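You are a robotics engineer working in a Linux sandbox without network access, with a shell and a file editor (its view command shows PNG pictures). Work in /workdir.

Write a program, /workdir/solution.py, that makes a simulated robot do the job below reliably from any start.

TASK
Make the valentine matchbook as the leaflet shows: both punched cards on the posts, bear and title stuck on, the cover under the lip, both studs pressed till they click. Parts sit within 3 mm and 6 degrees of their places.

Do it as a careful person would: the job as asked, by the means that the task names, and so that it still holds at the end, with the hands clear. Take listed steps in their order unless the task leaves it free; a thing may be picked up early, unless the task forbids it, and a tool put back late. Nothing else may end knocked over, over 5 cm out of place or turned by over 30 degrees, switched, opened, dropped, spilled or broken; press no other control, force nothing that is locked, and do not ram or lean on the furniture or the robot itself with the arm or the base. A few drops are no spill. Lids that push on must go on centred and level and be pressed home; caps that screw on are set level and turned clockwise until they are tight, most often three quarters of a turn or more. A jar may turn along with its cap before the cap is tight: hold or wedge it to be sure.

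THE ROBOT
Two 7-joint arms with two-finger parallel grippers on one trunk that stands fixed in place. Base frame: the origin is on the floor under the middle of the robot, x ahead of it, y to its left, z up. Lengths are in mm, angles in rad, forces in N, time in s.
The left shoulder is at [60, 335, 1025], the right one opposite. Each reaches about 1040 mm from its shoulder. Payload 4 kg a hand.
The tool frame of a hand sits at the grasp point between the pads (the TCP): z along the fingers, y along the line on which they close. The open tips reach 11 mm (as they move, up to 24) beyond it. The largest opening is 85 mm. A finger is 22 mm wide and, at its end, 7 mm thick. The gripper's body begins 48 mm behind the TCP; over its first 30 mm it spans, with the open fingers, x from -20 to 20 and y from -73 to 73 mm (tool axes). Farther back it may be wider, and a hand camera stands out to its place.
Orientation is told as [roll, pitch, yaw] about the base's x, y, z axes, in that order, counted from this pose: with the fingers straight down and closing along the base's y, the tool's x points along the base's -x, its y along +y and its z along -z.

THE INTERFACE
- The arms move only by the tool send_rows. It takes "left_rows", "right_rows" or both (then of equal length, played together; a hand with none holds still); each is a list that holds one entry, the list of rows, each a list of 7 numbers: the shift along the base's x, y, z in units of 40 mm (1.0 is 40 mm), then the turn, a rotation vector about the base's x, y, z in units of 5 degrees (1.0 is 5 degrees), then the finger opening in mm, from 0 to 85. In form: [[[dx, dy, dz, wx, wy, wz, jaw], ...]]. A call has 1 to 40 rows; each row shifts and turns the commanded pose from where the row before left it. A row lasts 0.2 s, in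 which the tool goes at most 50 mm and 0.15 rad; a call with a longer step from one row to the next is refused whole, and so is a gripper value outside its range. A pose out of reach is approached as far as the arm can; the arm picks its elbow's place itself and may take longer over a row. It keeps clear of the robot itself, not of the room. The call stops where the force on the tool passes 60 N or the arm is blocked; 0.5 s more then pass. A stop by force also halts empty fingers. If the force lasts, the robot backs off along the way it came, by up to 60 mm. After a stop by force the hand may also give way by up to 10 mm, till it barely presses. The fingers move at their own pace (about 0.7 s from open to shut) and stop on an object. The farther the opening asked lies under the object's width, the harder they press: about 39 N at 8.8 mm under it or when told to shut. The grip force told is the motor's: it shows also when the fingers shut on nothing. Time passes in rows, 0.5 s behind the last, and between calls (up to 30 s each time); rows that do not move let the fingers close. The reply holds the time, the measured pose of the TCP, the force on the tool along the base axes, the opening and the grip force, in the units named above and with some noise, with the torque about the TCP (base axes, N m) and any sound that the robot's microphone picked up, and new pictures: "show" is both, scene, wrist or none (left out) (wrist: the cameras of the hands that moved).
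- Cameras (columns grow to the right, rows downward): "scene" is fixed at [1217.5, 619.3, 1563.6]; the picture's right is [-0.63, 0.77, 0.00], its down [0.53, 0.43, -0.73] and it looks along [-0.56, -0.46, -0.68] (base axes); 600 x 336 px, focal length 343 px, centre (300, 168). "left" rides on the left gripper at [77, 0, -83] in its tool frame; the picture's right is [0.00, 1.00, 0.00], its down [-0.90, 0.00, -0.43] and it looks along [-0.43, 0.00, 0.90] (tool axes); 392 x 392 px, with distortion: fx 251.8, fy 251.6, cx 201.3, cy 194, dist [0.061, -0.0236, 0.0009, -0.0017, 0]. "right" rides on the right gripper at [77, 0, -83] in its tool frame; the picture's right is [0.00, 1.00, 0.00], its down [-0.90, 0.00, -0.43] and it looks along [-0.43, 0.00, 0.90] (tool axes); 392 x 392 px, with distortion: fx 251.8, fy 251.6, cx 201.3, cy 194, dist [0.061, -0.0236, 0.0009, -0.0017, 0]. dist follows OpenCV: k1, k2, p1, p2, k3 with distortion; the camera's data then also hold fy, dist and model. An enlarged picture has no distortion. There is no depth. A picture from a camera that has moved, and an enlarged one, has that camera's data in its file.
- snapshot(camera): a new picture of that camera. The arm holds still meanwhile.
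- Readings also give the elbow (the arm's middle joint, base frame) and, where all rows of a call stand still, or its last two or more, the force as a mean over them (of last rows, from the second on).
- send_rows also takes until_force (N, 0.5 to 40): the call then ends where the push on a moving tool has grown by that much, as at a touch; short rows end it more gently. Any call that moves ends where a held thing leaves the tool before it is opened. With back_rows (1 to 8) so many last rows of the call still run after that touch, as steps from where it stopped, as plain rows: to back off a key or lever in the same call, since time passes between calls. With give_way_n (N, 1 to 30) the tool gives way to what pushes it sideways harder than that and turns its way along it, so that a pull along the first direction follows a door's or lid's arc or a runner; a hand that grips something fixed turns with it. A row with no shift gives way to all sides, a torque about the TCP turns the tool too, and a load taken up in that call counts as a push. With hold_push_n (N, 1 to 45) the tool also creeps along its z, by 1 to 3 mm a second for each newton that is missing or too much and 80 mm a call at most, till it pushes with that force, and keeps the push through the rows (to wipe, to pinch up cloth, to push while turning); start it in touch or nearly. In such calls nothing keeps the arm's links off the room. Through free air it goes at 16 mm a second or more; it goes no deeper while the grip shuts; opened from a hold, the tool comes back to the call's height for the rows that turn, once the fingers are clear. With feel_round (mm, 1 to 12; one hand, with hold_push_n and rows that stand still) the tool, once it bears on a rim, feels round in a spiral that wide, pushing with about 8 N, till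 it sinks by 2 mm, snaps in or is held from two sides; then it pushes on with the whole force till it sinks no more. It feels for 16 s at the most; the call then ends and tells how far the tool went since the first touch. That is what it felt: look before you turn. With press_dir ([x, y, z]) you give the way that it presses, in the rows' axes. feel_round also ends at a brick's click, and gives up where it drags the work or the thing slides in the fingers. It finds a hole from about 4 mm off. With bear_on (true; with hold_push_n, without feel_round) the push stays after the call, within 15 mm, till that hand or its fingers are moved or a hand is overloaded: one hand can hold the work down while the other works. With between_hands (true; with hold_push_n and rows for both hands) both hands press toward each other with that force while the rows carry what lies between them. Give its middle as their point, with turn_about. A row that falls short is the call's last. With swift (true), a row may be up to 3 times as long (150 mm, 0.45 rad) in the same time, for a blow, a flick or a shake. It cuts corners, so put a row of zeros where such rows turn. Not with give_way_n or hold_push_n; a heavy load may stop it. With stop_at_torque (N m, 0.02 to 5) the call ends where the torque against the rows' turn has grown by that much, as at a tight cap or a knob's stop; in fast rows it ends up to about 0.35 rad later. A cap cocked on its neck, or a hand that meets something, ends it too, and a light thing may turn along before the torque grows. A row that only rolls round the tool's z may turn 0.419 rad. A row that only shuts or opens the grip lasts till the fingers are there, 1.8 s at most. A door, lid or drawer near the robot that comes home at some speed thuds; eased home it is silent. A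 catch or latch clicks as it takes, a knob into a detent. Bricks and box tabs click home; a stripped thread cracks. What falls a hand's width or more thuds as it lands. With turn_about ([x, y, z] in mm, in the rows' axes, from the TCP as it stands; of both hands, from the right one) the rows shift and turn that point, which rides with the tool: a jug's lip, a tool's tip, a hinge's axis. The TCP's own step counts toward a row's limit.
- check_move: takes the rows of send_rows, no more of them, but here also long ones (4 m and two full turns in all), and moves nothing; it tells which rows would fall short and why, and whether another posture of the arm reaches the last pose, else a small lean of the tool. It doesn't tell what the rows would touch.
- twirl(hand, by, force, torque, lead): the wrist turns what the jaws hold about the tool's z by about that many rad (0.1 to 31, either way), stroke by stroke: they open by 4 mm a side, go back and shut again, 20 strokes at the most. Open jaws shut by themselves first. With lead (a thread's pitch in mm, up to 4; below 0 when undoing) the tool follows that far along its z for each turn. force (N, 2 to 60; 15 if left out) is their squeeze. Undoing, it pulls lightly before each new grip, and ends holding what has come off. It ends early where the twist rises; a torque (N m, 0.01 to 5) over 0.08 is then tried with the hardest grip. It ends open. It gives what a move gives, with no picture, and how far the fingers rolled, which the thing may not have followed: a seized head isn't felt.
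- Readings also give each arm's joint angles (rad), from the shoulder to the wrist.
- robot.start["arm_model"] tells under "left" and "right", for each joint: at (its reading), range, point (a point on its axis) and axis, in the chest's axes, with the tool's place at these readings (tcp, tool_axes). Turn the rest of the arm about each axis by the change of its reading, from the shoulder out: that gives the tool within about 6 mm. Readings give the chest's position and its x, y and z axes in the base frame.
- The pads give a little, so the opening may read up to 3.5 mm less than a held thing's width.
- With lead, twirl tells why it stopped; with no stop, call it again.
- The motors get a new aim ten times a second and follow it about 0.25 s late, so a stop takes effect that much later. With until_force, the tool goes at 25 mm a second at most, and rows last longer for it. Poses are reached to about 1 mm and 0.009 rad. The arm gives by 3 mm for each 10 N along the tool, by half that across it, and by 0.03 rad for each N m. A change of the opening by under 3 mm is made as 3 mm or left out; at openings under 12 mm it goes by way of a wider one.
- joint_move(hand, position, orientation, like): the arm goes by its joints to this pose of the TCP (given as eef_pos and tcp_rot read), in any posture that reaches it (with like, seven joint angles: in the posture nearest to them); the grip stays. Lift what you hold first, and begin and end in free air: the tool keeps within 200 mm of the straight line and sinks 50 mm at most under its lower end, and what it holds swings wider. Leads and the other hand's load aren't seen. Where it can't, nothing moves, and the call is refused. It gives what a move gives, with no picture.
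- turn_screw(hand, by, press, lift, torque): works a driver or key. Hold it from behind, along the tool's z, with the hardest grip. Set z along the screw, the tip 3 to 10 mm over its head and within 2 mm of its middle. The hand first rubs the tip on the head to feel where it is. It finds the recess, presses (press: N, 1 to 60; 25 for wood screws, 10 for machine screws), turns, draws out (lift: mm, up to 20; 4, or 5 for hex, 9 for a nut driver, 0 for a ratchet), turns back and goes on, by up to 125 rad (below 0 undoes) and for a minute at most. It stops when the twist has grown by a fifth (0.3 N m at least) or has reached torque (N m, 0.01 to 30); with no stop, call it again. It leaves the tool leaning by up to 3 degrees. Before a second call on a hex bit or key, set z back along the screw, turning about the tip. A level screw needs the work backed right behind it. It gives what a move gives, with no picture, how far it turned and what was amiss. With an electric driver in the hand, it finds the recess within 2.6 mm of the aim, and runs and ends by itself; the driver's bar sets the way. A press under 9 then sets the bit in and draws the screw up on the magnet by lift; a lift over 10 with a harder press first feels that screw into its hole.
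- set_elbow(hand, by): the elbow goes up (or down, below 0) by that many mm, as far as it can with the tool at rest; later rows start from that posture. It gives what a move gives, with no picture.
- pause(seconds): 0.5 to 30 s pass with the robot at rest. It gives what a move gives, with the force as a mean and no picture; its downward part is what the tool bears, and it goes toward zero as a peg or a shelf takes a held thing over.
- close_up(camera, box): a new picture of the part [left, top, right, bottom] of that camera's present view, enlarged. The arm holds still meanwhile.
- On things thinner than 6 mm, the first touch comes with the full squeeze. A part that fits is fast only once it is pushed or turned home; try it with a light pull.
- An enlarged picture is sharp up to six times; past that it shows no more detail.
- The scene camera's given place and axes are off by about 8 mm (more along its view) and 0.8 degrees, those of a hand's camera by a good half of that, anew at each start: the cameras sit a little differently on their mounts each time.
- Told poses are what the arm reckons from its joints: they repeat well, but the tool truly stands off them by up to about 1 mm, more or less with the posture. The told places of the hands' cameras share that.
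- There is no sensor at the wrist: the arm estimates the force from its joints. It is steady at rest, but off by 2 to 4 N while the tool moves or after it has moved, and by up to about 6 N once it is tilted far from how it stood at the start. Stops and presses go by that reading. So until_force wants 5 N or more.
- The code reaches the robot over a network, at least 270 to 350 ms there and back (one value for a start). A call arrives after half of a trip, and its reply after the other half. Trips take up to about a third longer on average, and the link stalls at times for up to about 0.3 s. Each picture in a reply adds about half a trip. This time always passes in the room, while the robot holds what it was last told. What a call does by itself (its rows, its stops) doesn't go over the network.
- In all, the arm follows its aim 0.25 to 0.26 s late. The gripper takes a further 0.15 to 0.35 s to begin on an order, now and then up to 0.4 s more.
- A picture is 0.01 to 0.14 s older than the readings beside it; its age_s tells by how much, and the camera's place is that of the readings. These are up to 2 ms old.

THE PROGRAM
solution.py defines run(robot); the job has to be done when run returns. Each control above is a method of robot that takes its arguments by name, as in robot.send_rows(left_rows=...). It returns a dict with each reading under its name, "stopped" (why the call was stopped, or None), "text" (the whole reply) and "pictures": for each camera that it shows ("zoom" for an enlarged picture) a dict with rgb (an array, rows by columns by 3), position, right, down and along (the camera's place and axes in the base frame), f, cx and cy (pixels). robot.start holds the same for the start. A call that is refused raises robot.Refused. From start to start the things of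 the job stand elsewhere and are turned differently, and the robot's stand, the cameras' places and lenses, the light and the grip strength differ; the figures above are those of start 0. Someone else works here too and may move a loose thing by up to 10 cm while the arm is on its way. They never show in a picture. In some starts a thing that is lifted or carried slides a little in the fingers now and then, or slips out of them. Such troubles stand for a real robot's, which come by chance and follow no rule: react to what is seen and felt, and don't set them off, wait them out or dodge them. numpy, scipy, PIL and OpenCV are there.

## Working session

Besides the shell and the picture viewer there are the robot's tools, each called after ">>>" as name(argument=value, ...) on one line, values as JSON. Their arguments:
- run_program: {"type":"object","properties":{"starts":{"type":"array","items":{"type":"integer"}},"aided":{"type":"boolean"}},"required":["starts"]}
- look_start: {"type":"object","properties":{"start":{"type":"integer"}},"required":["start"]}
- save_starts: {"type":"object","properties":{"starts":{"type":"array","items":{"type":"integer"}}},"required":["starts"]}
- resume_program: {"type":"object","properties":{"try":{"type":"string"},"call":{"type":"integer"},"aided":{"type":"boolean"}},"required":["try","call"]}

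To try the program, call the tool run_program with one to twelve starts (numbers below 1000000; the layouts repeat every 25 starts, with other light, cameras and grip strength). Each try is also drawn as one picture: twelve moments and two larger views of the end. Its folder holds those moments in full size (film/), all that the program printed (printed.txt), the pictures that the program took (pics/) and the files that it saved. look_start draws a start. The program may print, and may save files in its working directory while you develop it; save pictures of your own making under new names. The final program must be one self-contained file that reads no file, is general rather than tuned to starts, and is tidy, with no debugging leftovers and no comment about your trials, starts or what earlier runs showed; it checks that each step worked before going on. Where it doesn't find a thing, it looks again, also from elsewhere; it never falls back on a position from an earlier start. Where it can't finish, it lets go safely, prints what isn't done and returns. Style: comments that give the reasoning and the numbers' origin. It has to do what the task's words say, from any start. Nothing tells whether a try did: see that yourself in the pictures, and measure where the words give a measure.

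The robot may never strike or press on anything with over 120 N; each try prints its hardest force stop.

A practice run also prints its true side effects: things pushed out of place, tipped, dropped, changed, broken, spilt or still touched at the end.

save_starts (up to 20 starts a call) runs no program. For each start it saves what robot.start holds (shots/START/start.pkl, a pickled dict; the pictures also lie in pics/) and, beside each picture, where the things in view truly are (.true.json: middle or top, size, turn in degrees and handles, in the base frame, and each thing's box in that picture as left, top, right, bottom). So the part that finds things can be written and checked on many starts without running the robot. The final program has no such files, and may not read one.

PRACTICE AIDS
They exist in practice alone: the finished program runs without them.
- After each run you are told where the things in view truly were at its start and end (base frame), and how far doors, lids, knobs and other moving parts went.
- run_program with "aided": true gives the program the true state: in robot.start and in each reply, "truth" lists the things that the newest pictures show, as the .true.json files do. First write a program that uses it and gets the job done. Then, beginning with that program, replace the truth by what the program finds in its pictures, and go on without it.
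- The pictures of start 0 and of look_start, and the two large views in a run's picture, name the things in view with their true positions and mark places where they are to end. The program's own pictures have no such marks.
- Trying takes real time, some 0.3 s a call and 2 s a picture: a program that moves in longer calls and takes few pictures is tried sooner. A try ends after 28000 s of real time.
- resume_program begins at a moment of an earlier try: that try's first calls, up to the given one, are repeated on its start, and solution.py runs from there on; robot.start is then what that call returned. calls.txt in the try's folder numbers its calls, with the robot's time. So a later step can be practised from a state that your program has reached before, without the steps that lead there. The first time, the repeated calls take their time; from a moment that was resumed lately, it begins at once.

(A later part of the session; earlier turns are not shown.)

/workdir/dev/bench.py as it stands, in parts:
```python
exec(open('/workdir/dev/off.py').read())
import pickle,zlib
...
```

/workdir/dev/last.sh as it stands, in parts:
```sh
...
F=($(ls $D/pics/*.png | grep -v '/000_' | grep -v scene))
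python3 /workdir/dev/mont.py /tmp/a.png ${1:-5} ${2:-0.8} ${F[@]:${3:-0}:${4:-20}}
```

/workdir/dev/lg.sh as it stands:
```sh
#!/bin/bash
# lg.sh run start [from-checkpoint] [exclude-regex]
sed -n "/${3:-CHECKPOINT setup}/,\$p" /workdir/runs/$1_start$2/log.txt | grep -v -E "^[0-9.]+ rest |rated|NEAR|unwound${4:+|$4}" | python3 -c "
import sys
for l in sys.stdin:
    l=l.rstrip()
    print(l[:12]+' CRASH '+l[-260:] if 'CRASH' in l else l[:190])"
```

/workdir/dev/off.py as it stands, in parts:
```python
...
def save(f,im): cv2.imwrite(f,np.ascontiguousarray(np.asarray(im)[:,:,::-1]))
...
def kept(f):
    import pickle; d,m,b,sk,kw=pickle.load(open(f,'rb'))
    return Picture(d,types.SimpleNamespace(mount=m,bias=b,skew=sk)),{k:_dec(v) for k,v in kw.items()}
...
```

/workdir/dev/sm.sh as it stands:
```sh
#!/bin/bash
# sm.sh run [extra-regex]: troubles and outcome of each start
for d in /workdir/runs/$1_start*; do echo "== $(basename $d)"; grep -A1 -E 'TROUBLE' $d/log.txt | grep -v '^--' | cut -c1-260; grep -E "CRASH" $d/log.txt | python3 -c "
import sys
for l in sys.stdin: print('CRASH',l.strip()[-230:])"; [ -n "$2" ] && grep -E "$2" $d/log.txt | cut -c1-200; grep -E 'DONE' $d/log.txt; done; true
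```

>>> run_program(starts=[26,27,29,33,34,35,36,43], aided=true)

```text
start 26: the program ran to its end; ended at 672 s after 349 calls; force stops 0; side effects: none; picture: runs/047_start26/film.png
truly, at the start (base frame, mm): blue punched card middle [675.0, 155.0, 771.0], turned 178.0 degrees; pink punched card middle [675.0, -275.0, 771.0], turned -178.0 degrees; padded bear sticker middle [580.0, 138.0, 771.0], turned 180.0 degrees; padded title sticker middle [580.0, -295.0, 771.0], turned 180.0 degrees; red press stud middle [588.0, 52.0, 766.0], turned -38.0 degrees; red press stud middle [722.0, -56.0, 766.0], turned 81.0 degrees; matchbook leaflet middle [633.0, 479.0, 883.0], turned -95.0 degrees; matchbook wrap spine middle [640.0, -86.0, 768.0], turned to -0.0 degrees (shut 90.0, open 0.0); matchbook wrap front cover middle [640.0, -133.0, 768.0], turned to -0.0 degrees (shut 90.0, open 0.0); matchbook wrap middle [640.0, -30.0, 768.0], turned 180.0 degrees; grey project board middle [635.0, -60.0, 760.0], turned -90.0 degrees; matchbook wrap foot fold middle [640.0, 26.0, 768.0], turned to 0.0 degrees (shut 90.0, open 0.0); matchbook wrap lip middle [640.0, 41.0, 768.0], turned to 0.0 degrees (shut 90.0, open 0.0)
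truly, at the end (base frame, mm): blue punched card middle [640.0, -28.0, 770.0], turned -180.0 degrees; padded bear sticker middle [639.0, -39.0, 773.0], turned -180.0 degrees; padded title sticker middle [640.0, -65.0, 777.0], turned -180.0 degrees; red press stud middle [621.0, 14.0, 780.0], turned -65.0 degrees; red press stud middle [657.0, 14.0, 780.0], turned 81.0 degrees; matchbook leaflet middle [633.0, 479.0, 883.0], turned -95.0 degrees
truly, parts that move: matchbook wrap spine turns from 90 (shut) to 0 (open) degrees: -0 at the start, -1.8 to 119.3 on the way, 81.5 at the end; matchbook wrap front cover turns from 90 (shut) to 0 (open) degrees: -0 at the start, -0.3 to 101.3 on the way, 97.9 at the end; matchbook wrap foot fold turns from 90 (shut) to 0 (open) degrees: 0 at the start, -0.5 to 117.5 on the way, 101.2 at the end; matchbook wrap lip turns from 90 (shut) to 0 (open) degrees: 0 at the start, 0 to 95.8 on the way, 76.8 at the end

start 27: the program ran to its end; ended at 1818 s after 972 calls; force stops 0; side effects: none; picture: runs/047_start27/film.png
truly, at the start (base frame, mm): blue punched card middle [725.0, 155.0, 771.0], turned 178.0 degrees; pink punched card middle [725.0, -275.0, 771.0], turned -178.0 degrees; padded bear sticker middle [630.0, 138.0, 771.0], turned 180.0 degrees; padded title sticker middle [630.0, -295.0, 771.0], turned 180.0 degrees; red press stud middle [571.0, -313.0, 758.0], turned -37.0 degrees; red press stud middle [774.0, -146.0, 766.0], turned -28.0 degrees; matchbook wrap lip middle [690.0, 41.0, 768.0], turned to 0.0 degrees (shut 90.0, open 0.0); matchbook leaflet middle [668.0, 481.0, 883.0], turned -88.0 degrees; matchbook wrap front cover middle [690.0, -133.0, 768.0], turned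 to -0.0 degrees (shut 90.0, open 0.0); matchbook wrap foot fold middle [690.0, 26.0, 768.0], turned to 0.0 degrees (shut 90.0, open 0.0); matchbook wrap spine middle [690.0, -86.0, 768.0], turned to -0.0 degrees (shut 90.0, open 0.0); matchbook wrap middle [690.0, -30.0, 768.0], turned 180.0 degrees; grey project board middle [685.0, -60.0, 760.0], turned -90.0 degrees
truly, at the end (base frame, mm): blue punched card middle [701.0, -18.0, 770.0], turned -180.0 degrees; padded bear sticker middle [700.0, -28.0, 773.0], turned 179.0 degrees; padded title sticker middle [701.0, -54.0, 777.0], turned -179.0 degrees; red press stud middle [719.0, 23.0, 780.0], turned -29.0 degrees; matchbook leaflet middle [668.0, 481.0, 883.0], turned -88.0 degrees
truly, parts that move: matchbook wrap lip turns from 90 (shut) to 0 (open) degrees: 0 at the start, 0 to 98.3 on the way, 91.7 at the end; matchbook wrap front cover turns from 90 (shut) to 0 (open) degrees: -0 at the start, -0 to 96.2 on the way, 90 at the end; matchbook wrap foot fold turns from 90 (shut) to 0 (open) degrees: 0 at the start, 0 to 113.7 on the way, 87.1 at the end; matchbook wrap spine turns from 90 (shut) to 0 (open) degrees: -0 at the start, -2 to 118.8 on the way, 89.5 at the end
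trouble: no stud is to be seen where one should be
trouble: a post's mouth is not to be seen
trouble: a post's mouth is not to be seen
trouble: no hand can take the stud as it lies
trouble: no hand can take the stud as it lies
trouble: no hand can take the stud as it lies
trouble: no hand can take the stud as it lies
trouble: no hand can take the stud as it lies
trouble: no hand can take the stud as it lies
trouble: the studs cannot be found or stood up
trouble: no hand can take the stud as it lies
trouble: no hand can take the stud as it lies
trouble: the stud does not click into its post
trouble: the stud does not click into its post

start 29: the program ran to its end; ended at 670 s after 347 calls; force stops 0; side effects: none; picture: runs/047_start29/film.png
truly, at the start (base frame, mm): blue punched card middle [725.0, 105.0, 771.0], turned 178.0 degrees; pink punched card middle [725.0, -325.0, 771.0], turned -178.0 degrees; padded bear sticker middle [630.0, 88.0, 771.0], turned 180.0 degrees; padded title sticker middle [630.0, -345.0, 771.0], turned 180.0 degrees; red press stud middle [773.0, -144.0, 766.0], turned 110.0 degrees; red press stud middle [587.0, -185.0, 766.0], turned -156.0 degrees; matchbook leaflet middle [682.0, 408.0, 883.0], turned -93.0 degrees; matchbook wrap lip middle [690.0, -9.0, 768.0], turned to 0.0 degrees (shut 90.0, open 0.0); matchbook wrap front cover middle [690.0, -183.0, 768.0], turned to -0.0 degrees (shut 90.0, open 0.0); matchbook wrap spine middle [690.0, -136.0, 768.0], turned to -0.0 degrees (shut 90.0, open 0.0); matchbook wrap foot fold middle [690.0, -24.0, 768.0], turned to 0.0 degrees (shut 90.0, open 0.0); matchbook wrap middle [690.0, -80.0, 768.0], turned 180.0 degrees; grey project board middle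 [685.0, -110.0, 760.0], turned -90.0 degrees
truly, at the end (base frame, mm): blue punched card middle [684.0, -78.0, 770.0], turned 179.0 degrees; padded bear sticker middle [684.0, -87.0, 773.0], turned 178.0 degrees; padded title sticker middle [683.0, -114.0, 777.0], turned 179.0 degrees; red press stud middle [703.0, -37.0, 780.0], turned 109.0 degrees; red press stud middle [667.0, -36.0, 780.0], turned -154.0 degrees; matchbook leaflet middle [682.0, 408.0, 883.0], turned -93.0 degrees
truly, parts that move: matchbook wrap lip turns from 90 (shut) to 0 (open) degrees: 0 at the start, 0 to 91.2 on the way, 76.4 at the end; matchbook wrap front cover turns from 90 (shut) to 0 (open) degrees: -0 at the start, -0.3 to 98.4 on the way, 97.3 at the end; matchbook wrap spine turns from 90 (shut) to 0 (open) degrees: -0 at the start, -1.3 to 118.4 on the way, 82.2 at the end; matchbook wrap foot fold turns from 90 (shut) to 0 (open) degrees: 0 at the start, -0.1 to 119.5 on the way, 101.4 at the end

start 33: the program ran to its end; ended at 775 s after 386 calls; force stops 0; side effects: none; picture: runs/047_start33/film.png
truly, at the start (base frame, mm): blue punched card middle [675.0, 205.0, 771.0], turned 178.0 degrees; pink punched card middle [675.0, -225.0, 771.0], turned -178.0 degrees; padded bear sticker middle [580.0, 188.0, 771.0], turned 180.0 degrees; padded title sticker middle [580.0, -245.0, 771.0], turned 180.0 degrees; red press stud middle [750.0, 113.0, 758.0], turned -97.0 degrees; red press stud middle [727.0, -226.0, 766.0], turned -27.0 degrees; matchbook leaflet middle [643.0, 542.0, 883.0], turned -87.0 degrees; matchbook wrap front cover middle [640.0, -83.0, 768.0], turned to -0.0 degrees (shut 90.0, open 0.0); matchbook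 wrap spine middle [640.0, -36.0, 768.0], turned to -0.0 degrees (shut 90.0, open 0.0); grey project board middle [635.0, -10.0, 760.0], turned -90.0 degrees; matchbook wrap middle [640.0, 20.0, 768.0], turned 180.0 degrees; matchbook wrap foot fold middle [640.0, 76.0, 768.0], turned to 0.0 degrees (shut 90.0, open 0.0); matchbook wrap lip middle [640.0, 91.0, 768.0], turned to 0.0 degrees (shut 90.0, open 0.0); floral card scrap middle [836.0, -154.0, 756.0], turned -92.0 degrees
truly, at the end (base frame, mm): padded title sticker middle [642.0, -14.0, 777.0], turned 178.0 degrees; red press stud middle [626.0, 65.0, 780.0], turned 14.0 degrees; red press stud middle [662.0, 64.0, 780.0], turned -27.0 degrees; matchbook leaflet middle [643.0, 542.0, 883.0], turned -87.0 degrees
truly, parts that move: matchbook wrap front cover turns from 90 (shut) to 0 (open) degrees: -0 at the start, -0 to 95.2 on the way, 93.1 at the end; matchbook wrap spine turns from 90 (shut) to 0 (open) degrees: -0 at the start, -1.4 to 118.6 on the way, 86.4 at the end; matchbook wrap foot fold turns from 90 (shut) to 0 (open) degrees: 0 at the start, 0 to 113.6 on the way, 101.2 at the end; matchbook wrap lip turns from 90 (shut) to 0 (open) degrees: 0 at the start, 0 to 95.9 on the way, 76.7 at the end; heart matchbook cover turns from 0 (shut) to 165 (open) degrees: -0 at the start, -0 to -0 on the way, -0 at the end

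start 34: the program ran to its end; ended at 653 s after 347 calls; force stops 0; side effects: none; picture: runs/047_start34/film.png
truly, at the start (base frame, mm): blue punched card middle [725.0, 155.0, 771.0], turned 178.0 degrees; pink punched card middle [725.0, -275.0, 771.0], turned -178.0 degrees; padded bear sticker middle [630.0, 139.0, 771.0], turned -180.0 degrees; padded title sticker middle [630.0, -295.0, 771.0], turned -180.0 degrees; red press stud middle [575.0, -262.0, 758.0], turned 89.0 degrees; red press stud middle [576.0, 52.0, 758.0], turned -87.0 degrees; matchbook wrap lip middle [690.0, 41.0, 768.0], turned to 0.0 degrees (shut 90.0, open 0.0); matchbook wrap foot fold middle [690.0, 26.0, 768.0], turned to 0.0 degrees (shut 90.0, open 0.0); matchbook wrap middle [690.0, -30.0, 768.0], turned -180.0 degrees; matchbook wrap front cover middle [690.0, -133.0, 768.0], turned to -0.0 degrees (shut 90.0, open 0.0)
truly, at the end (base frame, mm): padded title sticker middle [689.0, -64.0, 777.0], turned 180.0 degrees; red press stud middle [708.0, 14.0, 780.0], turned 149.0 degrees; red press stud middle [672.0, 14.0, 780.0], turned -12.0 degrees; matchbook leaflet middle [677.0, 492.0, 883.0], turned -91.0 degrees
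truly, parts that move: matchbook wrap lip turns from 90 (shut) to 0 (open) degrees: 0 at the start, 0 to 95.2 on the way, 77 at the end; matchbook wrap foot fold turns from 90 (shut) to 0 (open) degrees: 0 at the start, 0 to 114.7 on the way, 101 at the end; matchbook wrap front cover turns from 90 (shut) to 0 (open) degrees: -0 at the start, -0 to 103.8 on the way, 102.4 at the end; matchbook wrap spine turns from 90 (shut) to 0 (open) degrees: -0 at the start, -2.1 to 118.9 on the way, 77 at the end; heart matchbook cover turns from 0 (shut) to 165 (open) degrees: -0 at the start, -0 to -0 on the way, -0 at the end

start 35: the program ran to its end; ended at 652 s after 346 calls; force stops 0; side effects: none; picture: runs/047_start35/film.png
truly, at the start (base frame, mm): blue punched card middle [675.0, 155.0, 771.0], turned 178.0 degrees; pink punched card middle [675.0, -275.0, 771.0], turned -178.0 degrees; padded bear sticker middle [580.0, 138.0, 771.0], turned 180.0 degrees; padded title sticker middle [580.0, -295.0, 771.0], turned 180.0 degrees; red press stud middle [543.0, 54.0, 766.0], turned -96.0 degrees; red press stud middle [613.0, 99.0, 766.0], turned 103.0 degrees; matchbook leaflet middle [643.0, 484.0, 883.0], turned -95.0 degrees; matchbook wrap front cover middle [640.0, -133.0, 768.0], turned to -0.0 degrees (shut 90.0, open 0.0); matchbook wrap spine middle [640.0, -86.0, 768.0], turned to -0.0 degrees (shut 90.0, open 0.0); matchbook wrap middle [640.0, -30.0, 768.0], turned 180.0 degrees; grey project board middle [635.0, -60.0, 760.0], turned -90.0 degrees; matchbook wrap foot fold middle [640.0, 26.0, 768.0], turned to 0.0 degrees (shut 90.0, open 0.0); matchbook wrap lip middle [640.0, 41.0, 768.0], turned to 0.0 degrees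 (shut 90.0, open 0.0)
truly, at the end (base frame, mm): padded title sticker middle [639.0, -63.0, 777.0], turned 178.0 degrees; red press stud middle [660.0, 13.0, 780.0], turned 87.0 degrees; matchbook leaflet middle [643.0, 484.0, 883.0], turned -95.0 degrees
truly, parts that move: matchbook wrap front cover turns from 90 (shut) to 0 (open) degrees: -0 at the start, -0 to 96.3 on the way, 92.6 at the end; matchbook wrap spine turns from 90 (shut) to 0 (open) degrees: -0 at the start, -2 to 118.5 on the way, 86.9 at the end; matchbook wrap foot fold turns from 90 (shut) to 0 (open) degrees: 0 at the start, 0 to 116.5 on the way, 100.8 at the end; matchbook wrap lip turns from 90 (shut) to 0 (open) degrees: 0 at the start, -1.6 to 95.5 on the way, 77.1 at the end; heart matchbook cover turns from 0 (shut) to 165 (open) degrees: -0 at the start, -0 to -0 on the way, -0 at the end

start 36: the program ran to its end; ended at 902 s after 523 calls; force stops 0; side effects: none; picture: runs/047_start36/film.png
truly, at the start (base frame, mm): blue punched card middle [725.0, 105.0, 771.0], turned 178.0 degrees; pink punched card middle [725.0, -325.0, 771.0], turned -178.0 degrees; padded bear sticker middle [630.0, 88.0, 771.0], turned 180.0 degrees; padded title sticker middle [630.0, -345.0, 771.0], turned 180.0 degrees; red press stud middle [769.0, -140.0, 766.0], turned 17.0 degrees; red press stud middle [609.0, -65.0, 766.0], turned -20.0 degrees; matchbook wrap front cover middle [690.0, -183.0, 768.0], turned to -0.0 degrees (shut 90.0, open 0.0); matchbook leaflet middle [663.0, 400.0, 883.0], turned -93.0 degrees; matchbook wrap spine middle [690.0, -136.0, 768.0], turned to -0.0 degrees (shut 90.0, open 0.0); matchbook wrap middle [690.0, -80.0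, 768.0], turned 180.0 degrees; grey project board middle [685.0, -110.0, 760.0], turned -90.0 degrees; matchbook wrap foot fold middle [690.0, -24.0, 768.0], turned to 0.0 degrees (shut 90.0, open 0.0); matchbook wrap lip middle [690.0, -9.0, 768.0], turned to 0.0 degrees (shut 90.0, open 0.0)
truly, at the end (base frame, mm): padded title sticker middle [631.0, -356.0, 759.0], turned -180.0 degrees; red press stud middle [703.0, -36.0, 780.0], turned 51.0 degrees; red press stud middle [667.0, -36.0, 780.0], turned -20.0 degrees; matchbook leaflet middle [663.0, 400.0, 883.0], turned -93.0 degrees
truly, parts that move: matchbook wrap front cover turns from 90 (shut) to 0 (open) degrees: -0 at the start, -0 to 96.1 on the way, 92.5 at the end; matchbook wrap spine turns from 90 (shut) to 0 (open) degrees: -0 at the start, -1.8 to 118.1 on the way, 87 at the end; matchbook wrap foot fold turns from 90 (shut) to 0 (open) degrees: 0 at the start, 0 to 109.7 on the way, 100.7 at the end; matchbook wrap lip turns from 90 (shut) to 0 (open) degrees: 0 at the start, 0 to 95.1 on the way, 77.3 at the end; heart matchbook cover turns from 0 (shut) to 165 (open) degrees: -0 at the start, -0 to -0 on the way, -0 at the end
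trouble: something slipped out of the right hand
trouble: no stud is to be seen where one should be
trouble: no stud is to be seen where one should be
trouble: no stud is to be seen where one should be
trouble: the title is not where it was
trouble: the title is nowhere to be seen
trouble: the title is nowhere to be seen
trouble: the title is nowhere to be seen
trouble: the title is nowhere to be seen
trouble: the title is nowhere to be seen
stopped: gave up after 6 tries
not done: sticking the title on

start 43: the program ran to its end; ended at 875 s after 477 calls; force stops 0; side effects: none; picture: runs/047_start43/film.png
truly, at the start (base frame, mm): blue punched card middle [675.0, 205.0, 771.0], turned 178.0 degrees; pink punched card middle [675.0, -225.0, 771.0], turned -178.0 degrees; padded bear sticker middle [580.0, 188.0, 771.0], turned 180.0 degrees; padded title sticker middle [580.0, -245.0, 771.0], turned 180.0 degrees; red press stud middle [579.0, 95.0, 766.0], turned -22.0 degrees; red press stud middle [536.0, -163.0, 766.0], turned -56.0 degrees; matchbook leaflet middle [643.0, 527.0, 883.0], turned -91.0 degrees; matchbook wrap front cover middle [640.0, -83.0, 768.0], turned to -0.0 degrees (shut 90.0, open 0.0); matchbook wrap spine middle [640.0, -36.0, 768.0], turned to -0.0 degrees (shut 90.0, open 0.0); matchbook wrap middle [640.0, 20.0, 768.0], turned 180.0 degrees; grey project board middle [635.0, -10.0, 760.0], turned -90.0 degrees; matchbook wrap foot fold middle [640.0, 76.0, 768.0], turned to 0.0 degrees (shut 90.0, open 0.0); matchbook wrap lip middle [640.0, 91.0, 768.0], turned to 0.0 degrees (shut 90.0, open 0.0); pink library card middle [835.0, 385.0, 750.0], turned -86.0 degrees
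truly, at the end (base frame, mm): padded title sticker middle [635.0, -17.0, 777.0], turned 178.0 degrees; red press stud middle [656.0, 61.0, 780.0], turned 67.0 degrees; red press stud middle [620.0, 62.0, 780.0], turned -56.0 degrees; matchbook leaflet middle [643.0, 527.0, 883.0], turned -91.0 degrees
truly, parts that move: matchbook wrap front cover turns from 90 (shut) to 0 (open) degrees: -0 at the start, -0.1 to 96.4 on the way, 92.3 at the end; matchbook wrap spine turns from 90 (shut) to 0 (open) degrees: -0 at the start, -1.6 to 119.5 on the way, 87.2 at the end; matchbook wrap foot fold turns from 90 (shut) to 0 (open) degrees: 0 at the start, 0 to 108.9 on the way, 101.1 at the end; matchbook wrap lip turns from 90 (shut) to 0 (open) degrees: 0 at the start, 0 to 93.6 on the way, 76.8 at the end; heart matchbook cover turns from 0 (shut) to 165 (open) degrees: -0 at the start, -0 to -0 on the way, -0 at the end
trouble: no stud is to be seen where one should be
trouble: the pink card does not go onto the posts
```

```bash
cd /workdir; dev/sm.sh 047 "cover check|lip check" | cut -c1-230
```

```text
== 047_start26
443.6 cover check 0.09
508.4 lip check 0.29
560.0 lip check 0.28
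662.5 DONE
== 047_start27
109.5 TROUBLE no stud is to be seen where one should be
109.5    TRUE red press stud:[774, -146, 766] y-28.0 t0
691.0 TROUBLE a post's mouth is not to be seen
691.0    TRUE red press stud:[615, -191, 770] y-27.0 t0 | red press stud:[708, -13, 794] y-23.0 t41
895.3 TROUBLE a post's mouth is not to be seen
895.3    TRUE red press stud:[672, -11, 798] y19.0 t137 | red press stud:[715, 17, 780] y-28.0 t0
928.0 TROUBLE no hand can take the stud as it lies
928.0    TRUE red press stud:[615, -214, 764] y-19.0 t42 | red press stud:[715, 17, 780] y-28.0 t0
948.9 TROUBLE no hand can take the stud as it lies
948.9    TRUE red press stud:[615, -214, 764] y-19.0 t42 | red press stud:[715, 17, 780] y-28.0 t0
970.4 TROUBLE no hand can take the stud as it lies
970.4    TRUE red press stud:[615, -214, 764] y-19.0 t42 | red press stud:[715, 17, 780] y-28.0 t0
992.1 TROUBLE no hand can take the stud as it lies
992.1    TRUE red press stud:[615, -214, 764] y-19.0 t42 | red press stud:[715, 17, 780] y-28.0 t0
1012.9 TROUBLE no hand can take the stud as it lies
1012.9    TRUE red press stud:[615, -214, 764] y-19.0 t42 | red press stud:[715, 17, 780] y-28.0 t0
1033.7 TROUBLE no hand can take the stud as it lies
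1033.7    TRUE red press stud:[615, -214, 764] y-19.0 t42 | red press stud:[715, 17, 780] y-28.0 t0
1037.4 TROUBLE the studs cannot be found or stood up
1037.4    TRUE red press stud:[615, -214, 764] y-19.0 t42 | red press stud:[715, 17, 780] y-28.0 t0
1059.6 TROUBLE no hand can take the stud as it lies
1059.6    TRUE red press stud:[615, -214, 764] y-19.0 t42 | red press stud:[715, 17, 780] y-28.0 t0
1081.1 TROUBLE no hand can take the stud as it lies
1081.1    TRUE red press stud:[615, -214, 764] y-19.0 t42 | red press stud:[715, 17, 780] y-28.0 t0
1336.8 TROUBLE the stud does not click into its post
1336.8    TRUE red press stud:[681, 18, 791] y-20.0 t43 | red press stud:[717, 20, 780] y-28.0 t0
1611.5 TROUBLE the stud does not click into its post
1611.5    TRUE red press stud:[681, 20, 791] y39.0 t82 | red press stud:[717, 23, 780] y-29.0 t0
491.2 cover check 0.09
554.9 lip check 0.24
598.4 lip check 0.17
645.8 lip check 0.16
719.7 lip check 0.16
852.0 lip check 0.24
1175.5 lip check 0.24
1216.9 lip check 0.24
1258.2 lip check 0.24
1299.7 lip check 0.24
1437.4 lip check 0.24
1483.1 lip check 0.24
1527.2 lip check 0.23
1570.5 lip check 0.24
1708.4 lip check 0.24
1808.2 DONE
== 047_start29
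443.9 cover check 0.09
509.1 lip check 0.26
561.1 lip check 0.29
660.1 DONE
== 047_start33
549.2 cover check 0.08
614.2 lip check 0.29
666.3 lip check 0.30
764.5 DONE
== 047_start34
434.1 cover check 0.09
496.7 lip check 0.29
546.2 lip check 0.30
644.0 DONE
== 047_start35
435.2 cover check 0.09
498.3 lip check 0.29
548.8 lip check 0.30
642.6 DONE
== 047_start36
172.3 TROUBLE something slipped out of the right hand
172.3    TRUE red press stud:[604, -335, 766] y-70.0 t180 | red press stud:[615, -240, 770] y-20.0 t0
187.9 TROUBLE no stud is to be seen where one should be
187.9    TRUE red press stud:[604, -335, 766] y-70.0 t180 | red press stud:[615, -240, 770] y-20.0 t0
206.4 TROUBLE no stud is to be seen where one should be
206.4    TRUE red press stud:[604, -335, 766] y-70.0 t180 | red press stud:[615, -240, 770] y-20.0 t0
224.8 TROUBLE no stud is to be seen where one should be
224.8    TRUE red press stud:[604, -335, 766] y-70.0 t180 | red press stud:[615, -240, 770] y-20.0 t0
733.0 TROUBLE the title is not where it was
733.0    TRUE title sticker:[631, -356, 759] y-180.0 t0
764.3 TROUBLE the title is nowhere to be seen
764.3    TRUE 
796.3 TROUBLE the title is nowhere to be seen
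796.3    TRUE 
828.9 TROUBLE the title is nowhere to be seen
828.9    TRUE 
859.7 TROUBLE the title is nowhere to be seen
859.7    TRUE 
892.6 TROUBLE the title is nowhere to be seen
892.6    TRUE 
CRASH 897.0 CRASH make:1582>persist:1540 Failure('gave up after 6 tries')
580.3 cover check 0.09
645.3 lip check 0.29
694.3 lip check 0.28
== 047_start43
163.1 TROUBLE no stud is to be seen where one should be
163.1    TRUE red press stud:[565, -140, 770] y-56.0 t0
434.8 TROUBLE the pink card does not go onto the posts
434.8    TRUE bear sticker:[580, 188, 771] y180.0 t0 | blue card:[638, 20, 770] y-179.0 t0 | pink card:[639, 24, 787] y-179.0 t4 | title sticker:[580, -245, 771] y180.0 t0
653.4 cover check 0.10
717.5 lip check 0.29
770.0 lip check 0.31
865.7 DONE
```

```bash
cd /workdir; dev/lg.sh 047 27 "CHECKPOINT bear" "strays|see stud|TRUE red|holder|plan" | sed -n 1,75p | cut -c1-170
```

```text
403.5 CHECKPOINT bear
403.5    TRUE bear sticker:[690, -38, 773] y179.0 t0 | blue card:[690, -29, 770] y180.0 t0 | pink card:[690, -28, 771] y-180.0 t0
436.7 book <[0.1, -0.34, -0.21] y-0.01 t0.0> 167
486.3 cover held [0.11, 4.97, 4.36] [-1.7, -1.5, 11.8]
486.3    HINGE cover down spine 86.9 cover 94.3 foot 0.2 lip -0.0 | [690.0, -31.0, 768.0] y-180.0 t0
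486.3 CHECKPOINT cover
491.2 book <[-0.0, 0.02, -0.13] y-0.26 t0.0> 82
491.2 cover check 0.09
532.2 lip held [-21.5, 42.9, 4.79] [-1.1, 0.4, 5.0]
532.2    HINGE lip down spine 89.0 cover 92.2 foot 91.1 lip 94.6 | [691.0, -30.0, 768.0] y180.0 t0
536.1 CHECKPOINT folded
554.9 held stud [-0.01, -0.04, 0.0] 0.44
554.9 socket [19.5, 43.6, 6.6] 0.87
554.9 lip check 0.24
560.0 over socket [0.95, 0.27, 2.43]
569.1 entered [1.13, 0.64, -4.86] [-0.1, 1.3, 5.8]
589.5 pressed [2.28, 1.6, -6.67] [-1.9, -0.4, 28.4]
598.4 held stud [0.99, -0.22, 0.0] 0.39
598.4 socket [20.0, 45.8, 6.6] 0.86
598.4 lip check 0.17
603.5 over socket [0.54, 0.11, 2.99]
616.2 entered [0.87, 0.84, -5.78] [-1.2, -1.0, 8.3]
636.3 pressed [1.85, 1.73, -6.82] [-1.8, -1.0, 32.6]
645.8 held stud [0.04, -0.07, 0.0] 0.36
645.8 socket [21.0, 46.9, 6.6] 0.79
645.8 lip check 0.16
650.8 over socket [-0.02, 0.49, 2.58]
661.8 entered [0.01, 0.72, -5.79] [-0.8, -1.2, 7.1]
681.9 pressed [1.32, 1.48, -6.66] [-2.0, -1.7, 30.7]
691.0 held stud [0.1, 0.18, 0.0] 0.39
691.0 socket [15.5, 46.0, 6.6] 0.49
691.0 TROUBLE a post's mouth is not to be seen
719.7 held stud [0.04, -0.08, -0.0] 0.72
719.7 socket [21.0, 46.5, 6.6] 0.58
719.7 lip check 0.16
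724.9 over socket [0.38, 0.33, 2.99]
733.9 entered [0.96, 0.66, -3.37] [0.8, -1.0, 8.1]
741.4    REPLY right heard: snap q [1.0, 72.0, -38.0, 49.0, 0.0, 55.0, 78.0] tool [712.8, 11.1, 803.1]
741.4 pressed [1.31, 1.35, -4.63] [-1.4, -1.0, 16.0]
747.4    HINGE stud 1 spine 87.7 cover 93.4 foot 91.1 lip 93.9 | [695.0, -28.0, 768.0] y-178.0 t0
753.5 CHECKPOINT stud1
777.1 stud [-70.4, -182.61, 0.0] [-0.0, 0.0, 1.0] error 0.42 ground -13.05
794.7 held stud [-0.23, -0.04, 0.0] 0.58
820.5    REPLY right the right tool went since the first touch: [-0.3, 0.7, -0.2] q [-33.0, 70.0, -60.0, 81.0, 25.0, 49.0, 74.0] tool [615.9, -193.6, 798.1]
820.5 felt round -0.01 [0.7, 1.1, 4.9]
852.0 held stud [0.22, 0.16, 0.0] 0.31
852.0 socket [-15.0, 44.9, 6.6] 0.57
852.0 lip check 0.24
857.1 over socket [0.7, -0.72, 2.29]
868.1 entered [1.15, -0.25, -6.1] [-0.5, 0.6, 6.2]
886.4 pressed [2.43, 0.88, -7.49] [-0.7, -0.4, 29.2]
895.3 held stud [-1.19, -0.02, 0.0] 0.42
895.3 socket [-20.0, 45.4, 6.6] 0.30
895.3 TROUBLE a post's mouth is not to be seen
909.5 book coarse <[6.02, 3.99, 7.3] y-0.26 t0.0> 0.87
909.5 book <[8.06, 5.08, -0.14] y1.47 t0.0> 79
909.5    TRUE wrap foot fold:88.7 | wrap front cover:91.8 | wrap lip:90.0 | wrap spine:87.8 | wrap:[698, -26, 768] y-179.0 t0
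928.0 stud [-74.88, -182.15, -4.0] [-1.0, -0.06, 0.0] error 0.42 ground -9.88
928.0 TROUBLE no hand can take the stud as it lies
948.9 stud [-74.8, -182.22, -4.0] [-1.0, -0.06, 0.0] error 0.43 ground -9.65
948.9 TROUBLE no hand can take the stud as it lies
970.4 stud [-74.83, -182.4, -4.0] [-1.0, -0.06, 0.0] error 0.41 ground -10.03
970.4 TROUBLE no hand can take the stud as it lies
992.1 stud [-74.82, -182.02, -4.0] [-1.0, -0.06, 0.0] error 0.43 ground -10.29
992.1 TROUBLE no hand can take the stud as it lies
1012.9 stud [-74.84, -182.18, -4.0] [-1.0, -0.05, 0.0] error 0.42 ground -9.90
1012.9 TROUBLE no hand can take the stud as it lies
1033.7 stud [-74.9, -182.17, -4.0] [-1.0, -0.06, 0.0] error 0.42 ground -9.69
1033.7 TROUBLE no hand can take the stud as it lies
1037.4 TROUBLE the studs cannot be found or stood up
1041.1 book coarse <[8.06, 5.08, 7.3] y1.47 t0.0> 0.88
1041.1 book <[8.07, 4.66, -0.12] y1.53 t0.0> 73
1041.1    TRUE wrap foot fold:88.7 | wrap front cover:91.8 | wrap lip:90.0 | wrap spine:87.8 | wrap:[698, -26, 768] y-179.0 t0
1059.6 stud [-74.79, -182.31, -4.0] [-1.0, -0.07, 0.0] error 0.41 ground -10.05
1059.6 TROUBLE no hand can take the stud as it lies
```

```bash
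cd /workdir; grep -E "TRUE red|held stud|see stud|entered|pressed|felt round|in holder|TROUBLE (the|a)|plan" runs/047_start27/log.txt | cut -c1-150 | sed -n 1,200p | awk '$1<900 || $1>1080' | grep -v "^[0-9.]* *TRUE.*\[615, -214" | head -120; cat > /tmp/t.py <<'E'
exec(open('/workdir/dev/off.py').read())
fs=sorted(glob.glob('/workdir/runs/047_start27/k*_peer.pkl'))
ims=[]
for f in fs[2:17]:
    p,k=kept(f); im=cv2.resize(p.rgb.astype(np.uint8),(300,300),interpolation=cv2.INTER_AREA); cv2.putText(im,f[-15:-9],(3,14),0,.5,(255,255,0)); ims.append(im)
save('/tmp/a.png',np.vstack([np.hstack(ims[i:i+5]) for i in range(0,15,5)]))
E
python3 /tmp/t.py
```

```text
109.5    TRUE red press stud:[774, -146, 766] y-28.0 t0
120.5 plan right [36.0, -0.06, -90.1] [36.0, -0.06, -90.1] [-75.0, -160.0, 5.5]
125.7 see stud [-0.17, 0.59, -0.0] [-0.0, 0.0, 0.0] 0.25
140.1 held stud [0.38, -0.28, -0.0] 0.75
140.1    TRUE red press stud:[616, -215, 780] y-27.0 t1
150.7 in holder 3.41 [0.7, -0.1, 5.4]
156.2    TRUE red press stud:[615, -191, 770] y-27.0 t0
156.2 see stud [-0.37, -0.8, -0.0] [-0.0, 0.0, 0.0] 0.27
174.1 plan right [36.0, -0.06, -90.1] [36.0, -0.06, -90.1] [-75.0, -205.0, 5.5]
178.5 see stud [0.17, 0.69, 0.0] [0.0, 0.0, 0.0] 0.35
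192.2 held stud [-0.23, -0.41, 0.0] 0.67
192.2    TRUE red press stud:[615, -191, 770] y-27.0 t0 | red press stud:[615, -261, 778] y-22.0 t42
200.9 in holder -0.72 [1.2, 0.2, 6.5]
217.9 felt round -0.71 [1.9, -0.4, 3.2]
223.5    TRUE red press stud:[615, -191, 770] y-27.0 t0 | red press stud:[616, -234, 773] y-22.0 t43
223.5 see stud [1.51, 2.46, 0.0] [0.0, -0.0, -0.0] 0.43
390.0 pressed [0.39, 16.67, -0.47] [-2.1, 3.6, 8.0]
540.2 see stud [0.27, -1.16, 0.0] [0.0, -0.0, -0.0] 0.43
554.9 held stud [-0.01, -0.04, 0.0] 0.44
554.9    TRUE red press stud:[615, -191, 770] y-27.0 t0 | red press stud:[709, -13, 793] y-22.0 t43
569.1 entered [1.13, 0.64, -4.86] [-0.1, 1.3, 5.8]
589.5 pressed [2.28, 1.6, -6.67] [-1.9, -0.4, 28.4]
598.4 held stud [0.99, -0.22, 0.0] 0.39
598.4    TRUE red press stud:[615, -191, 770] y-27.0 t0 | red press stud:[708, -12, 794] y-23.0 t40
616.2 entered [0.87, 0.84, -5.78] [-1.2, -1.0, 8.3]
636.3 pressed [1.85, 1.73, -6.82] [-1.8, -1.0, 32.6]
645.8 held stud [0.04, -0.07, 0.0] 0.36
645.8    TRUE red press stud:[615, -191, 770] y-27.0 t0 | red press stud:[708, -13, 795] y-23.0 t41
661.8 entered [0.01, 0.72, -5.79] [-0.8, -1.2, 7.1]
681.9 pressed [1.32, 1.48, -6.66] [-2.0, -1.7, 30.7]
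691.0 held stud [0.1, 0.18, 0.0] 0.39
691.0    TRUE red press stud:[615, -191, 770] y-27.0 t0 | red press stud:[708, -13, 794] y-23.0 t41
691.0 TROUBLE a post's mouth is not to be seen
691.0    TRUE red press stud:[615, -191, 770] y-27.0 t0 | red press stud:[708, -13, 794] y-23.0 t41
704.8 see stud [0.83, 0.1, -0.0] [-0.0, 0.0, 0.0] 0.24
719.7 held stud [0.04, -0.08, -0.0] 0.72
719.7    TRUE red press stud:[708, -13, 791] y-27.0 t0
733.9 entered [0.96, 0.66, -3.37] [0.8, -1.0, 8.1]
741.4 pressed [1.31, 1.35, -4.63] [-1.4, -1.0, 16.0]
777.1 plan right [36.0, -0.06, -90.1] [36.0, -0.06, -90.1] [-75.0, -160.0, 5.5]
781.2 see stud [0.38, 1.01, 0.0] [0.0, -0.0, 0.0] 0.30
794.7 held stud [-0.23, -0.04, 0.0] 0.58
803.5 in holder -0.21 [-0.2, 0.7, 7.6]
820.5 felt round -0.01 [0.7, 1.1, 4.9]
826.2    TRUE red press stud:[616, -189, 776] y19.0 t137 | red press stud:[712, 16, 780] y-27.0 t0
826.2 see stud [-0.09, -0.16, 0.0] [0.0, -0.0, -0.0] 0.45
837.6 see stud [-0.14, 0.1, 0.0] [0.0, -0.0, -0.0] 0.44
852.0 held stud [0.22, 0.16, 0.0] 0.31
852.0    TRUE red press stud:[673, -11, 797] y20.0 t137 | red press stud:[712, 16, 780] y-27.0 t0
868.1 entered [1.15, -0.25, -6.1] [-0.5, 0.6, 6.2]
886.4 pressed [2.43, 0.88, -7.49] [-0.7, -0.4, 29.2]
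895.3 held stud [-1.19, -0.02, 0.0] 0.42
895.3    TRUE red press stud:[672, -11, 798] y19.0 t137 | red press stud:[715, 17, 780] y-28.0 t0
895.3 TROUBLE a post's mouth is not to be seen
895.3    TRUE red press stud:[672, -11, 798] y19.0 t137 | red press stud:[715, 17, 780] y-28.0 t0
1102.0 plan right [36.0, -0.06, -90.1] [36.0, -0.06, -90.1] [-75.0, -160.0, 5.5]
1106.5 see stud [0.01, 0.4, 0.0] [0.0, -0.0, 0.0] 0.32
1120.0 held stud [0.3, -0.03, 0.0] 0.72
1120.0    TRUE red press stud:[615, -215, 778] y-18.0 t43 | red press stud:[715, 17, 780] y-28.0 t0
1126.8 in holder -1.91 [-1.0, -0.3, 6.9]
1143.8 felt round -1.59 [-0.6, 0.1, 5.3]
1149.3    TRUE red press stud:[615, -191, 773] y-19.0 t44 | red press stud:[715, 17, 780] y-28.0 t0
1149.3 see stud [0.08, -0.24, 0.0] [0.0, -0.0, -0.0] 0.44
1160.9 see stud [-0.12, 0.03, 0.0] [0.0, 0.0, 0.0] 0.44
1175.5 held stud [0.43, -0.33, 0.0] 0.42
1175.5    TRUE red press stud:[680, -9, 794] y-19.0 t44 | red press stud:[715, 17, 780] y-28.0 t0
1189.8 entered [0.13, -0.22, -5.55] [0.3, 1.0, 6.6]
1208.0 pressed [0.96, 0.6, -6.75] [-0.7, 0.1, 29.2]
1216.9 held stud [-0.01, 0.32, 0.0] 0.39
1216.9    TRUE red press stud:[679, -9, 794] y-19.0 t43 | red press stud:[715, 18, 780] y-28.0 t0
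1232.9 entered [0.62, 0.32, -5.49] [0.5, 1.4, 7.2]
1249.2 pressed [1.65, 1.26, -5.89] [1.1, 1.2, 29.2]
1258.2 held stud [0.24, -0.04, 0.0] 0.33
1258.2    TRUE red press stud:[680, -10, 795] y-19.0 t43 | red press stud:[716, 19, 780] y-28.0 t0
1272.3 entered [-0.61, -0.28, -5.55] [1.1, 1.5, 5.6]
1290.5 pressed [0.55, 0.2, -5.89] [1.1, 0.9, 28.8]
1299.7 held stud [-0.83, -0.34, 0.0] 0.33
1299.7    TRUE red press stud:[680, -10, 794] y-19.0 t44 | red press stud:[717, 19, 780] y-28.0 t0
1315.9 entered [-0.61, 1.35, -5.45] [-1.3, 0.9, 7.2]
1332.2 pressed [0.54, 2.2, -5.76] [-0.9, 0.6, 29.3]
1336.8 TROUBLE the stud does not click into its post
1336.8    TRUE red press stud:[681, 18, 791] y-20.0 t43 | red press stud:[717, 20, 780] y-28.0 t0
1369.9 plan right [6.23, -59.68, -174.04] [-25.95, 15.05, -120.1] [-75.0, -160.0, 5.5]
1375.3 see stud [0.18, -0.07, -0.0] [-0.0, 0.0, -4.46] 0.37
1391.4    TRUE red press stud:[603, -213, 781] y19.0 t89 | red press stud:[717, 20, 780] y-28.0 t0
1403.7 in holder 3.17 [-0.4, 0.7, 8.6]
1409.4    TRUE red press stud:[617, -192, 774] y18.0 t90 | red press stud:[717, 20, 780] y-28.0 t0
1409.4 see stud [-0.37, -1.78, -0.0] [0.0, -0.0, 0.0] 0.54
1422.6 see stud [1.58, 1.87, 0.0] [0.0, -0.0, 0.0] 0.48
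1437.4 held stud [-0.48, -0.31, 0.0] 0.50
1437.4    TRUE red press stud:[682, -7, 793] y21.0 t89 | red press stud:[717, 20, 780] y-28.0 t0
1451.8 entered [0.81, 1.01, -3.58] [0.2, -0.3, 6.2]
1473.7 pressed [1.86, 2.19, -7.56] [0.0, 0.4, 30.4]
1483.1 held stud [0.52, 0.08, -0.0] 0.50
1483.1    TRUE red press stud:[682, -6, 796] y37.0 t84 | red press stud:[717, 21, 780] y-29.0 t0
1499.8 entered [-0.41, 0.64, -5.98] [0.2, 0.8, 8.8]
1518.0 pressed [0.38, 1.6, -7.57] [0.4, 0.4, 30.8]
1527.2 held stud [0.77, 0.32, -0.0] 0.47
1527.2    TRUE red press stud:[681, -7, 796] y36.0 t84 | red press stud:[716, 23, 780] y-29.0 t0
1543.4 entered [0.77, -0.4, -5.97] [-0.8, 0.8, 7.2]
1561.6 pressed [1.63, 0.13, -6.66] [-1.2, -0.1, 30.5]
1570.5 held stud [-0.98, -0.28, -0.0] 0.50
1570.5    TRUE red press stud:[682, -7, 795] y37.0 t84 | red press stud:[717, 23, 780] y-29.0 t0
1586.6 entered [-0.04, -0.54, -5.89] [-0.3, 0.7, 6.9]
1606.8 pressed [0.7, 0.02, -7.66] [0.2, 0.8, 32.3]
1611.5 TROUBLE the stud does not click into its post
1611.5    TRUE red press stud:[681, 20, 791] y39.0 t82 | red press stud:[717, 23, 780] y-29.0 t0
1643.2 plan right [59.98, 1.54, -88.53] [-25.95, 15.05, -120.1] [-75.0, -160.0, 5.5]
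1647.4 see stud [-0.34, 0.99, -0.0] [0.0, 0.0, -0.34] 0.38
1663.5    TRUE red press stud:[603, -210, 781] y64.0 t2 | red press stud:[717, 23, 780] y-29.0 t0
1675.8 in holder 5.66 [-1.8, -0.4, 4.6]
1681.2    TRUE red press stud:[616, -190, 770] y66.0 t0 | red press stud:[717, 23, 780] y-29.0 t0
1681.2 see stud [0.55, 1.74, -0.0] [0.0, 0.0, 0.0] 0.71
1693.9 see stud [0.81, 0.86, -0.0] [-0.0, 0.0, -0.0] 0.36
1708.4 held stud [0.7, -0.11, -0.0] 0.58
1708.4    TRUE red press stud:[681, 0, 789] y66.0 t3 | red press stud:[717, 23, 780] y-29.0 t0
1719.0 entered [0.71, 0.33, -1.25] [-1.1, 0.5, 6.9]
1728.0 pressed [1.6, 0.85, -2.81] [-0.9, 0.0, 17.3]
1795.4 pressed [0.99, 3.38, -0.61] [0.1, 0.2, 6.8]
1808.2    TRUE red press stud:[683, 23, 780] y66.0 t0 | red press stud:[719, 23, 780] y-29.0 t0 | title sticker:[701, -54, 777] y-179.0 t0
```

View /tmp/a.png

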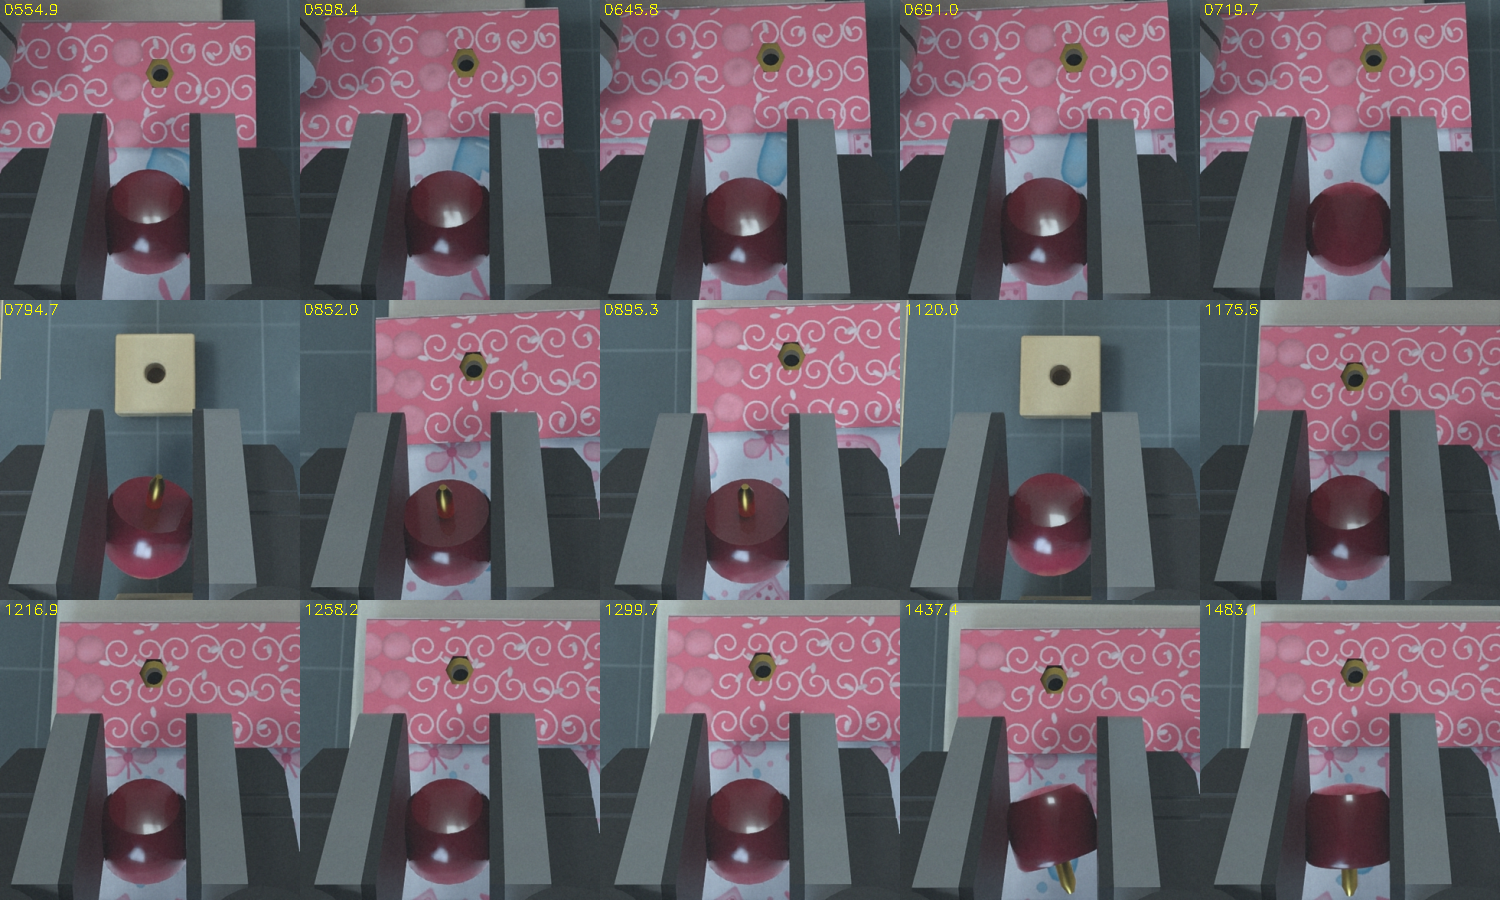

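```bash
cd /workdir; sed -n '/CHECKPOINT setup/,/CHECKPOINT parked/p' runs/047_start27/log.txt | grep -v " rest " | cut -c1-190; grep close_up runs/047_start27/calls.txt | awk '{printf "%s:%s ", NR, $2}'; echo; grep -E "^[0-9.]+ (stud \[|rated)" runs/047_start27/log.txt | cut -c1-130 | tail -8
```

```text
96.6 CHECKPOINT setup
103.0 strays [-119.65, -279.44, -2.0] [85.96, -115.82, -2.0]
109.5 TROUBLE no stud is to be seen where one should be
109.5    TRUE red press stud:[774, -146, 766] y-28.0 t0
120.5 rated [0.29, 0.38, 0.64, 0.63, 0.6, 0.6, 0.61, 0.58]
120.5 stud [84.25, -115.7, -0.0] [-0.0, -0.0, 1.0] error 0.37 ground -11.67
120.5 plan right [36.0, -0.06, -90.1] [36.0, -0.06, -90.1] [-75.0, -160.0, 5.5]
125.7 see stud [-0.17, 0.59, -0.0] [-0.0, 0.0, 0.0] 0.25
140.1 held stud [0.38, -0.28, -0.0] 0.75
140.1    TRUE red press stud:[616, -215, 780] y-27.0 t1
140.1 holder <[-74.99, -159.19, -4.1] y0.01 t0.0> 1.00
150.7 in holder 3.41 [0.7, -0.1, 5.4]
156.2    TRUE red press stud:[615, -191, 770] y-27.0 t0
156.2 see stud [-0.37, -0.8, -0.0] [-0.0, 0.0, 0.0] 0.27
163.7 strays [-130.29, -233.06, -2.0]
174.1 rated [0.45, 0.5, 0.62, 0.51, 0.46, 0.62, 0.46, 0.47]
174.1 stud [-128.79, -237.26, -8.0] [-0.0, 0.0, 1.0] error 0.53 ground -22.07
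174.1 plan right [36.0, -0.06, -90.1] [36.0, -0.06, -90.1] [-75.0, -205.0, 5.5]
178.5 see stud [0.17, 0.69, 0.0] [0.0, 0.0, 0.0] 0.35
192.2 held stud [-0.23, -0.41, 0.0] 0.67
192.2    TRUE red press stud:[615, -191, 770] y-27.0 t0 | red press stud:[615, -261, 778] y-22.0 t42
192.2 holder <[-74.75, -204.43, -3.2] y-0.04 t0.0> 1.00
200.9 in holder -0.72 [1.2, 0.2, 6.5]
217.9    REPLY right the right tool went since the first touch: [0.3, 0.5, 0.0] q [-3.0, 54.0, 12.0, 82.0, 128.0, -64.0, -48.0] tool [615.7, -239.5, 798.2]
217.9 felt round -0.71 [1.9, -0.4, 3.2]
223.5    TRUE red press stud:[615, -191, 770] y-27.0 t0 | red press stud:[616, -234, 773] y-22.0 t43
223.5 see stud [1.51, 2.46, 0.0] [0.0, -0.0, -0.0] 0.43
227.9    REPLY right NEAR LIMIT q [33.0, 27.0, 27.0, 83.0, 168.0, -63.0, -25.0] tool [578.9, -194.9, 996.9]
231.1 strays
231.1 CHECKPOINT parked
1:17.1 2:25.6 3:29.9 4:34.4 5:59.4 6:67.9 7:72.0 8:76.5 9:109.9 10:116.3 11:120.8 12:126.0 13:140.4 14:156.9 15:170.0 16:174.4 17:178.8 18:192.5 19:224.3 20:256.6 21:269.9 22:274.0 23:281.9 24:286.6 25:299.4 26:313.8 27:317.9 28:325.6 29:330.2 30:333.5 31:337.1 32:355.4 33:361.3 34:404.4 35:405.4 36:437.0 37:491.5 38:540.5 39:555.2 40:598.7 41:646.1 42:691.4 43:705.1 44:720.0 45:773.1 46:777.4 47:781.5 48:795.1 49:826.9 50:838.0 51:852.4 52:895.7 53:910.4 54:923.7 55:928.4 56:944.4 57:949.2 58:966.0 59:970.7 60:987.7 61:992.5 62:1008.6 63:1013.2 64:1029.2 65:1034.0 66:1042.0 67:1055.0 68:1059.9 69:1076.8 70:1081.4 71:1097.5 72:1102.3 73:1106.9 74:1120.3 75:1150.1 76:1161.2 77:1175.8 78:1217.2 79:1258.5 80:1300.0 81:1351.4 82:1365.2 83:1370.2 84:1375.6 85:1391.8 86:1410.2 87:1423.0 88:1437.7 89:1483.4 90:1527.6 91:1570.8 92:1626.2 93:1639.2 94:1643.6 95:1647.8 96:1663.8 97:1682.0 98:1694.3 99:1708.7 100:1737.1 101:1741.1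 102:1759.5 103:1766.3 104:1809.1 105:1810.0 
1081.1 rated [0.44, 0.47, 0.59, 0.45, 0.44, 0.57, 0.42, 0.42]
1081.1 stud [-74.83, -182.25, -4.0] [-1.0, -0.07, 0.0] error 0.42 ground -9.77
1102.0 rated [0.43, 0.48, 0.6, 0.44, 0.44, 0.58, 0.43, 0.43]
1102.0 stud [-74.35, -182.4, 0.0] [-0.0, 0.0, 1.0] error 0.51 ground -13.44
1369.9 rated [0.47, 0.5, 0.63, 0.5, 0.48, 0.61, 0.46, 0.46]
1369.9 stud [-74.66, -161.14, 7.0] [-0.99, -0.1, 0.0] error 0.46 ground -1.58
1643.2 rated [0.44, 0.48, 0.09, 0.71, 0.6, 0.43, 0.6, 0.6]
1643.2 stud [-74.65, -139.2, -4.0] [0.03, -1.0, 0.0] error 0.29 ground -11.59
```

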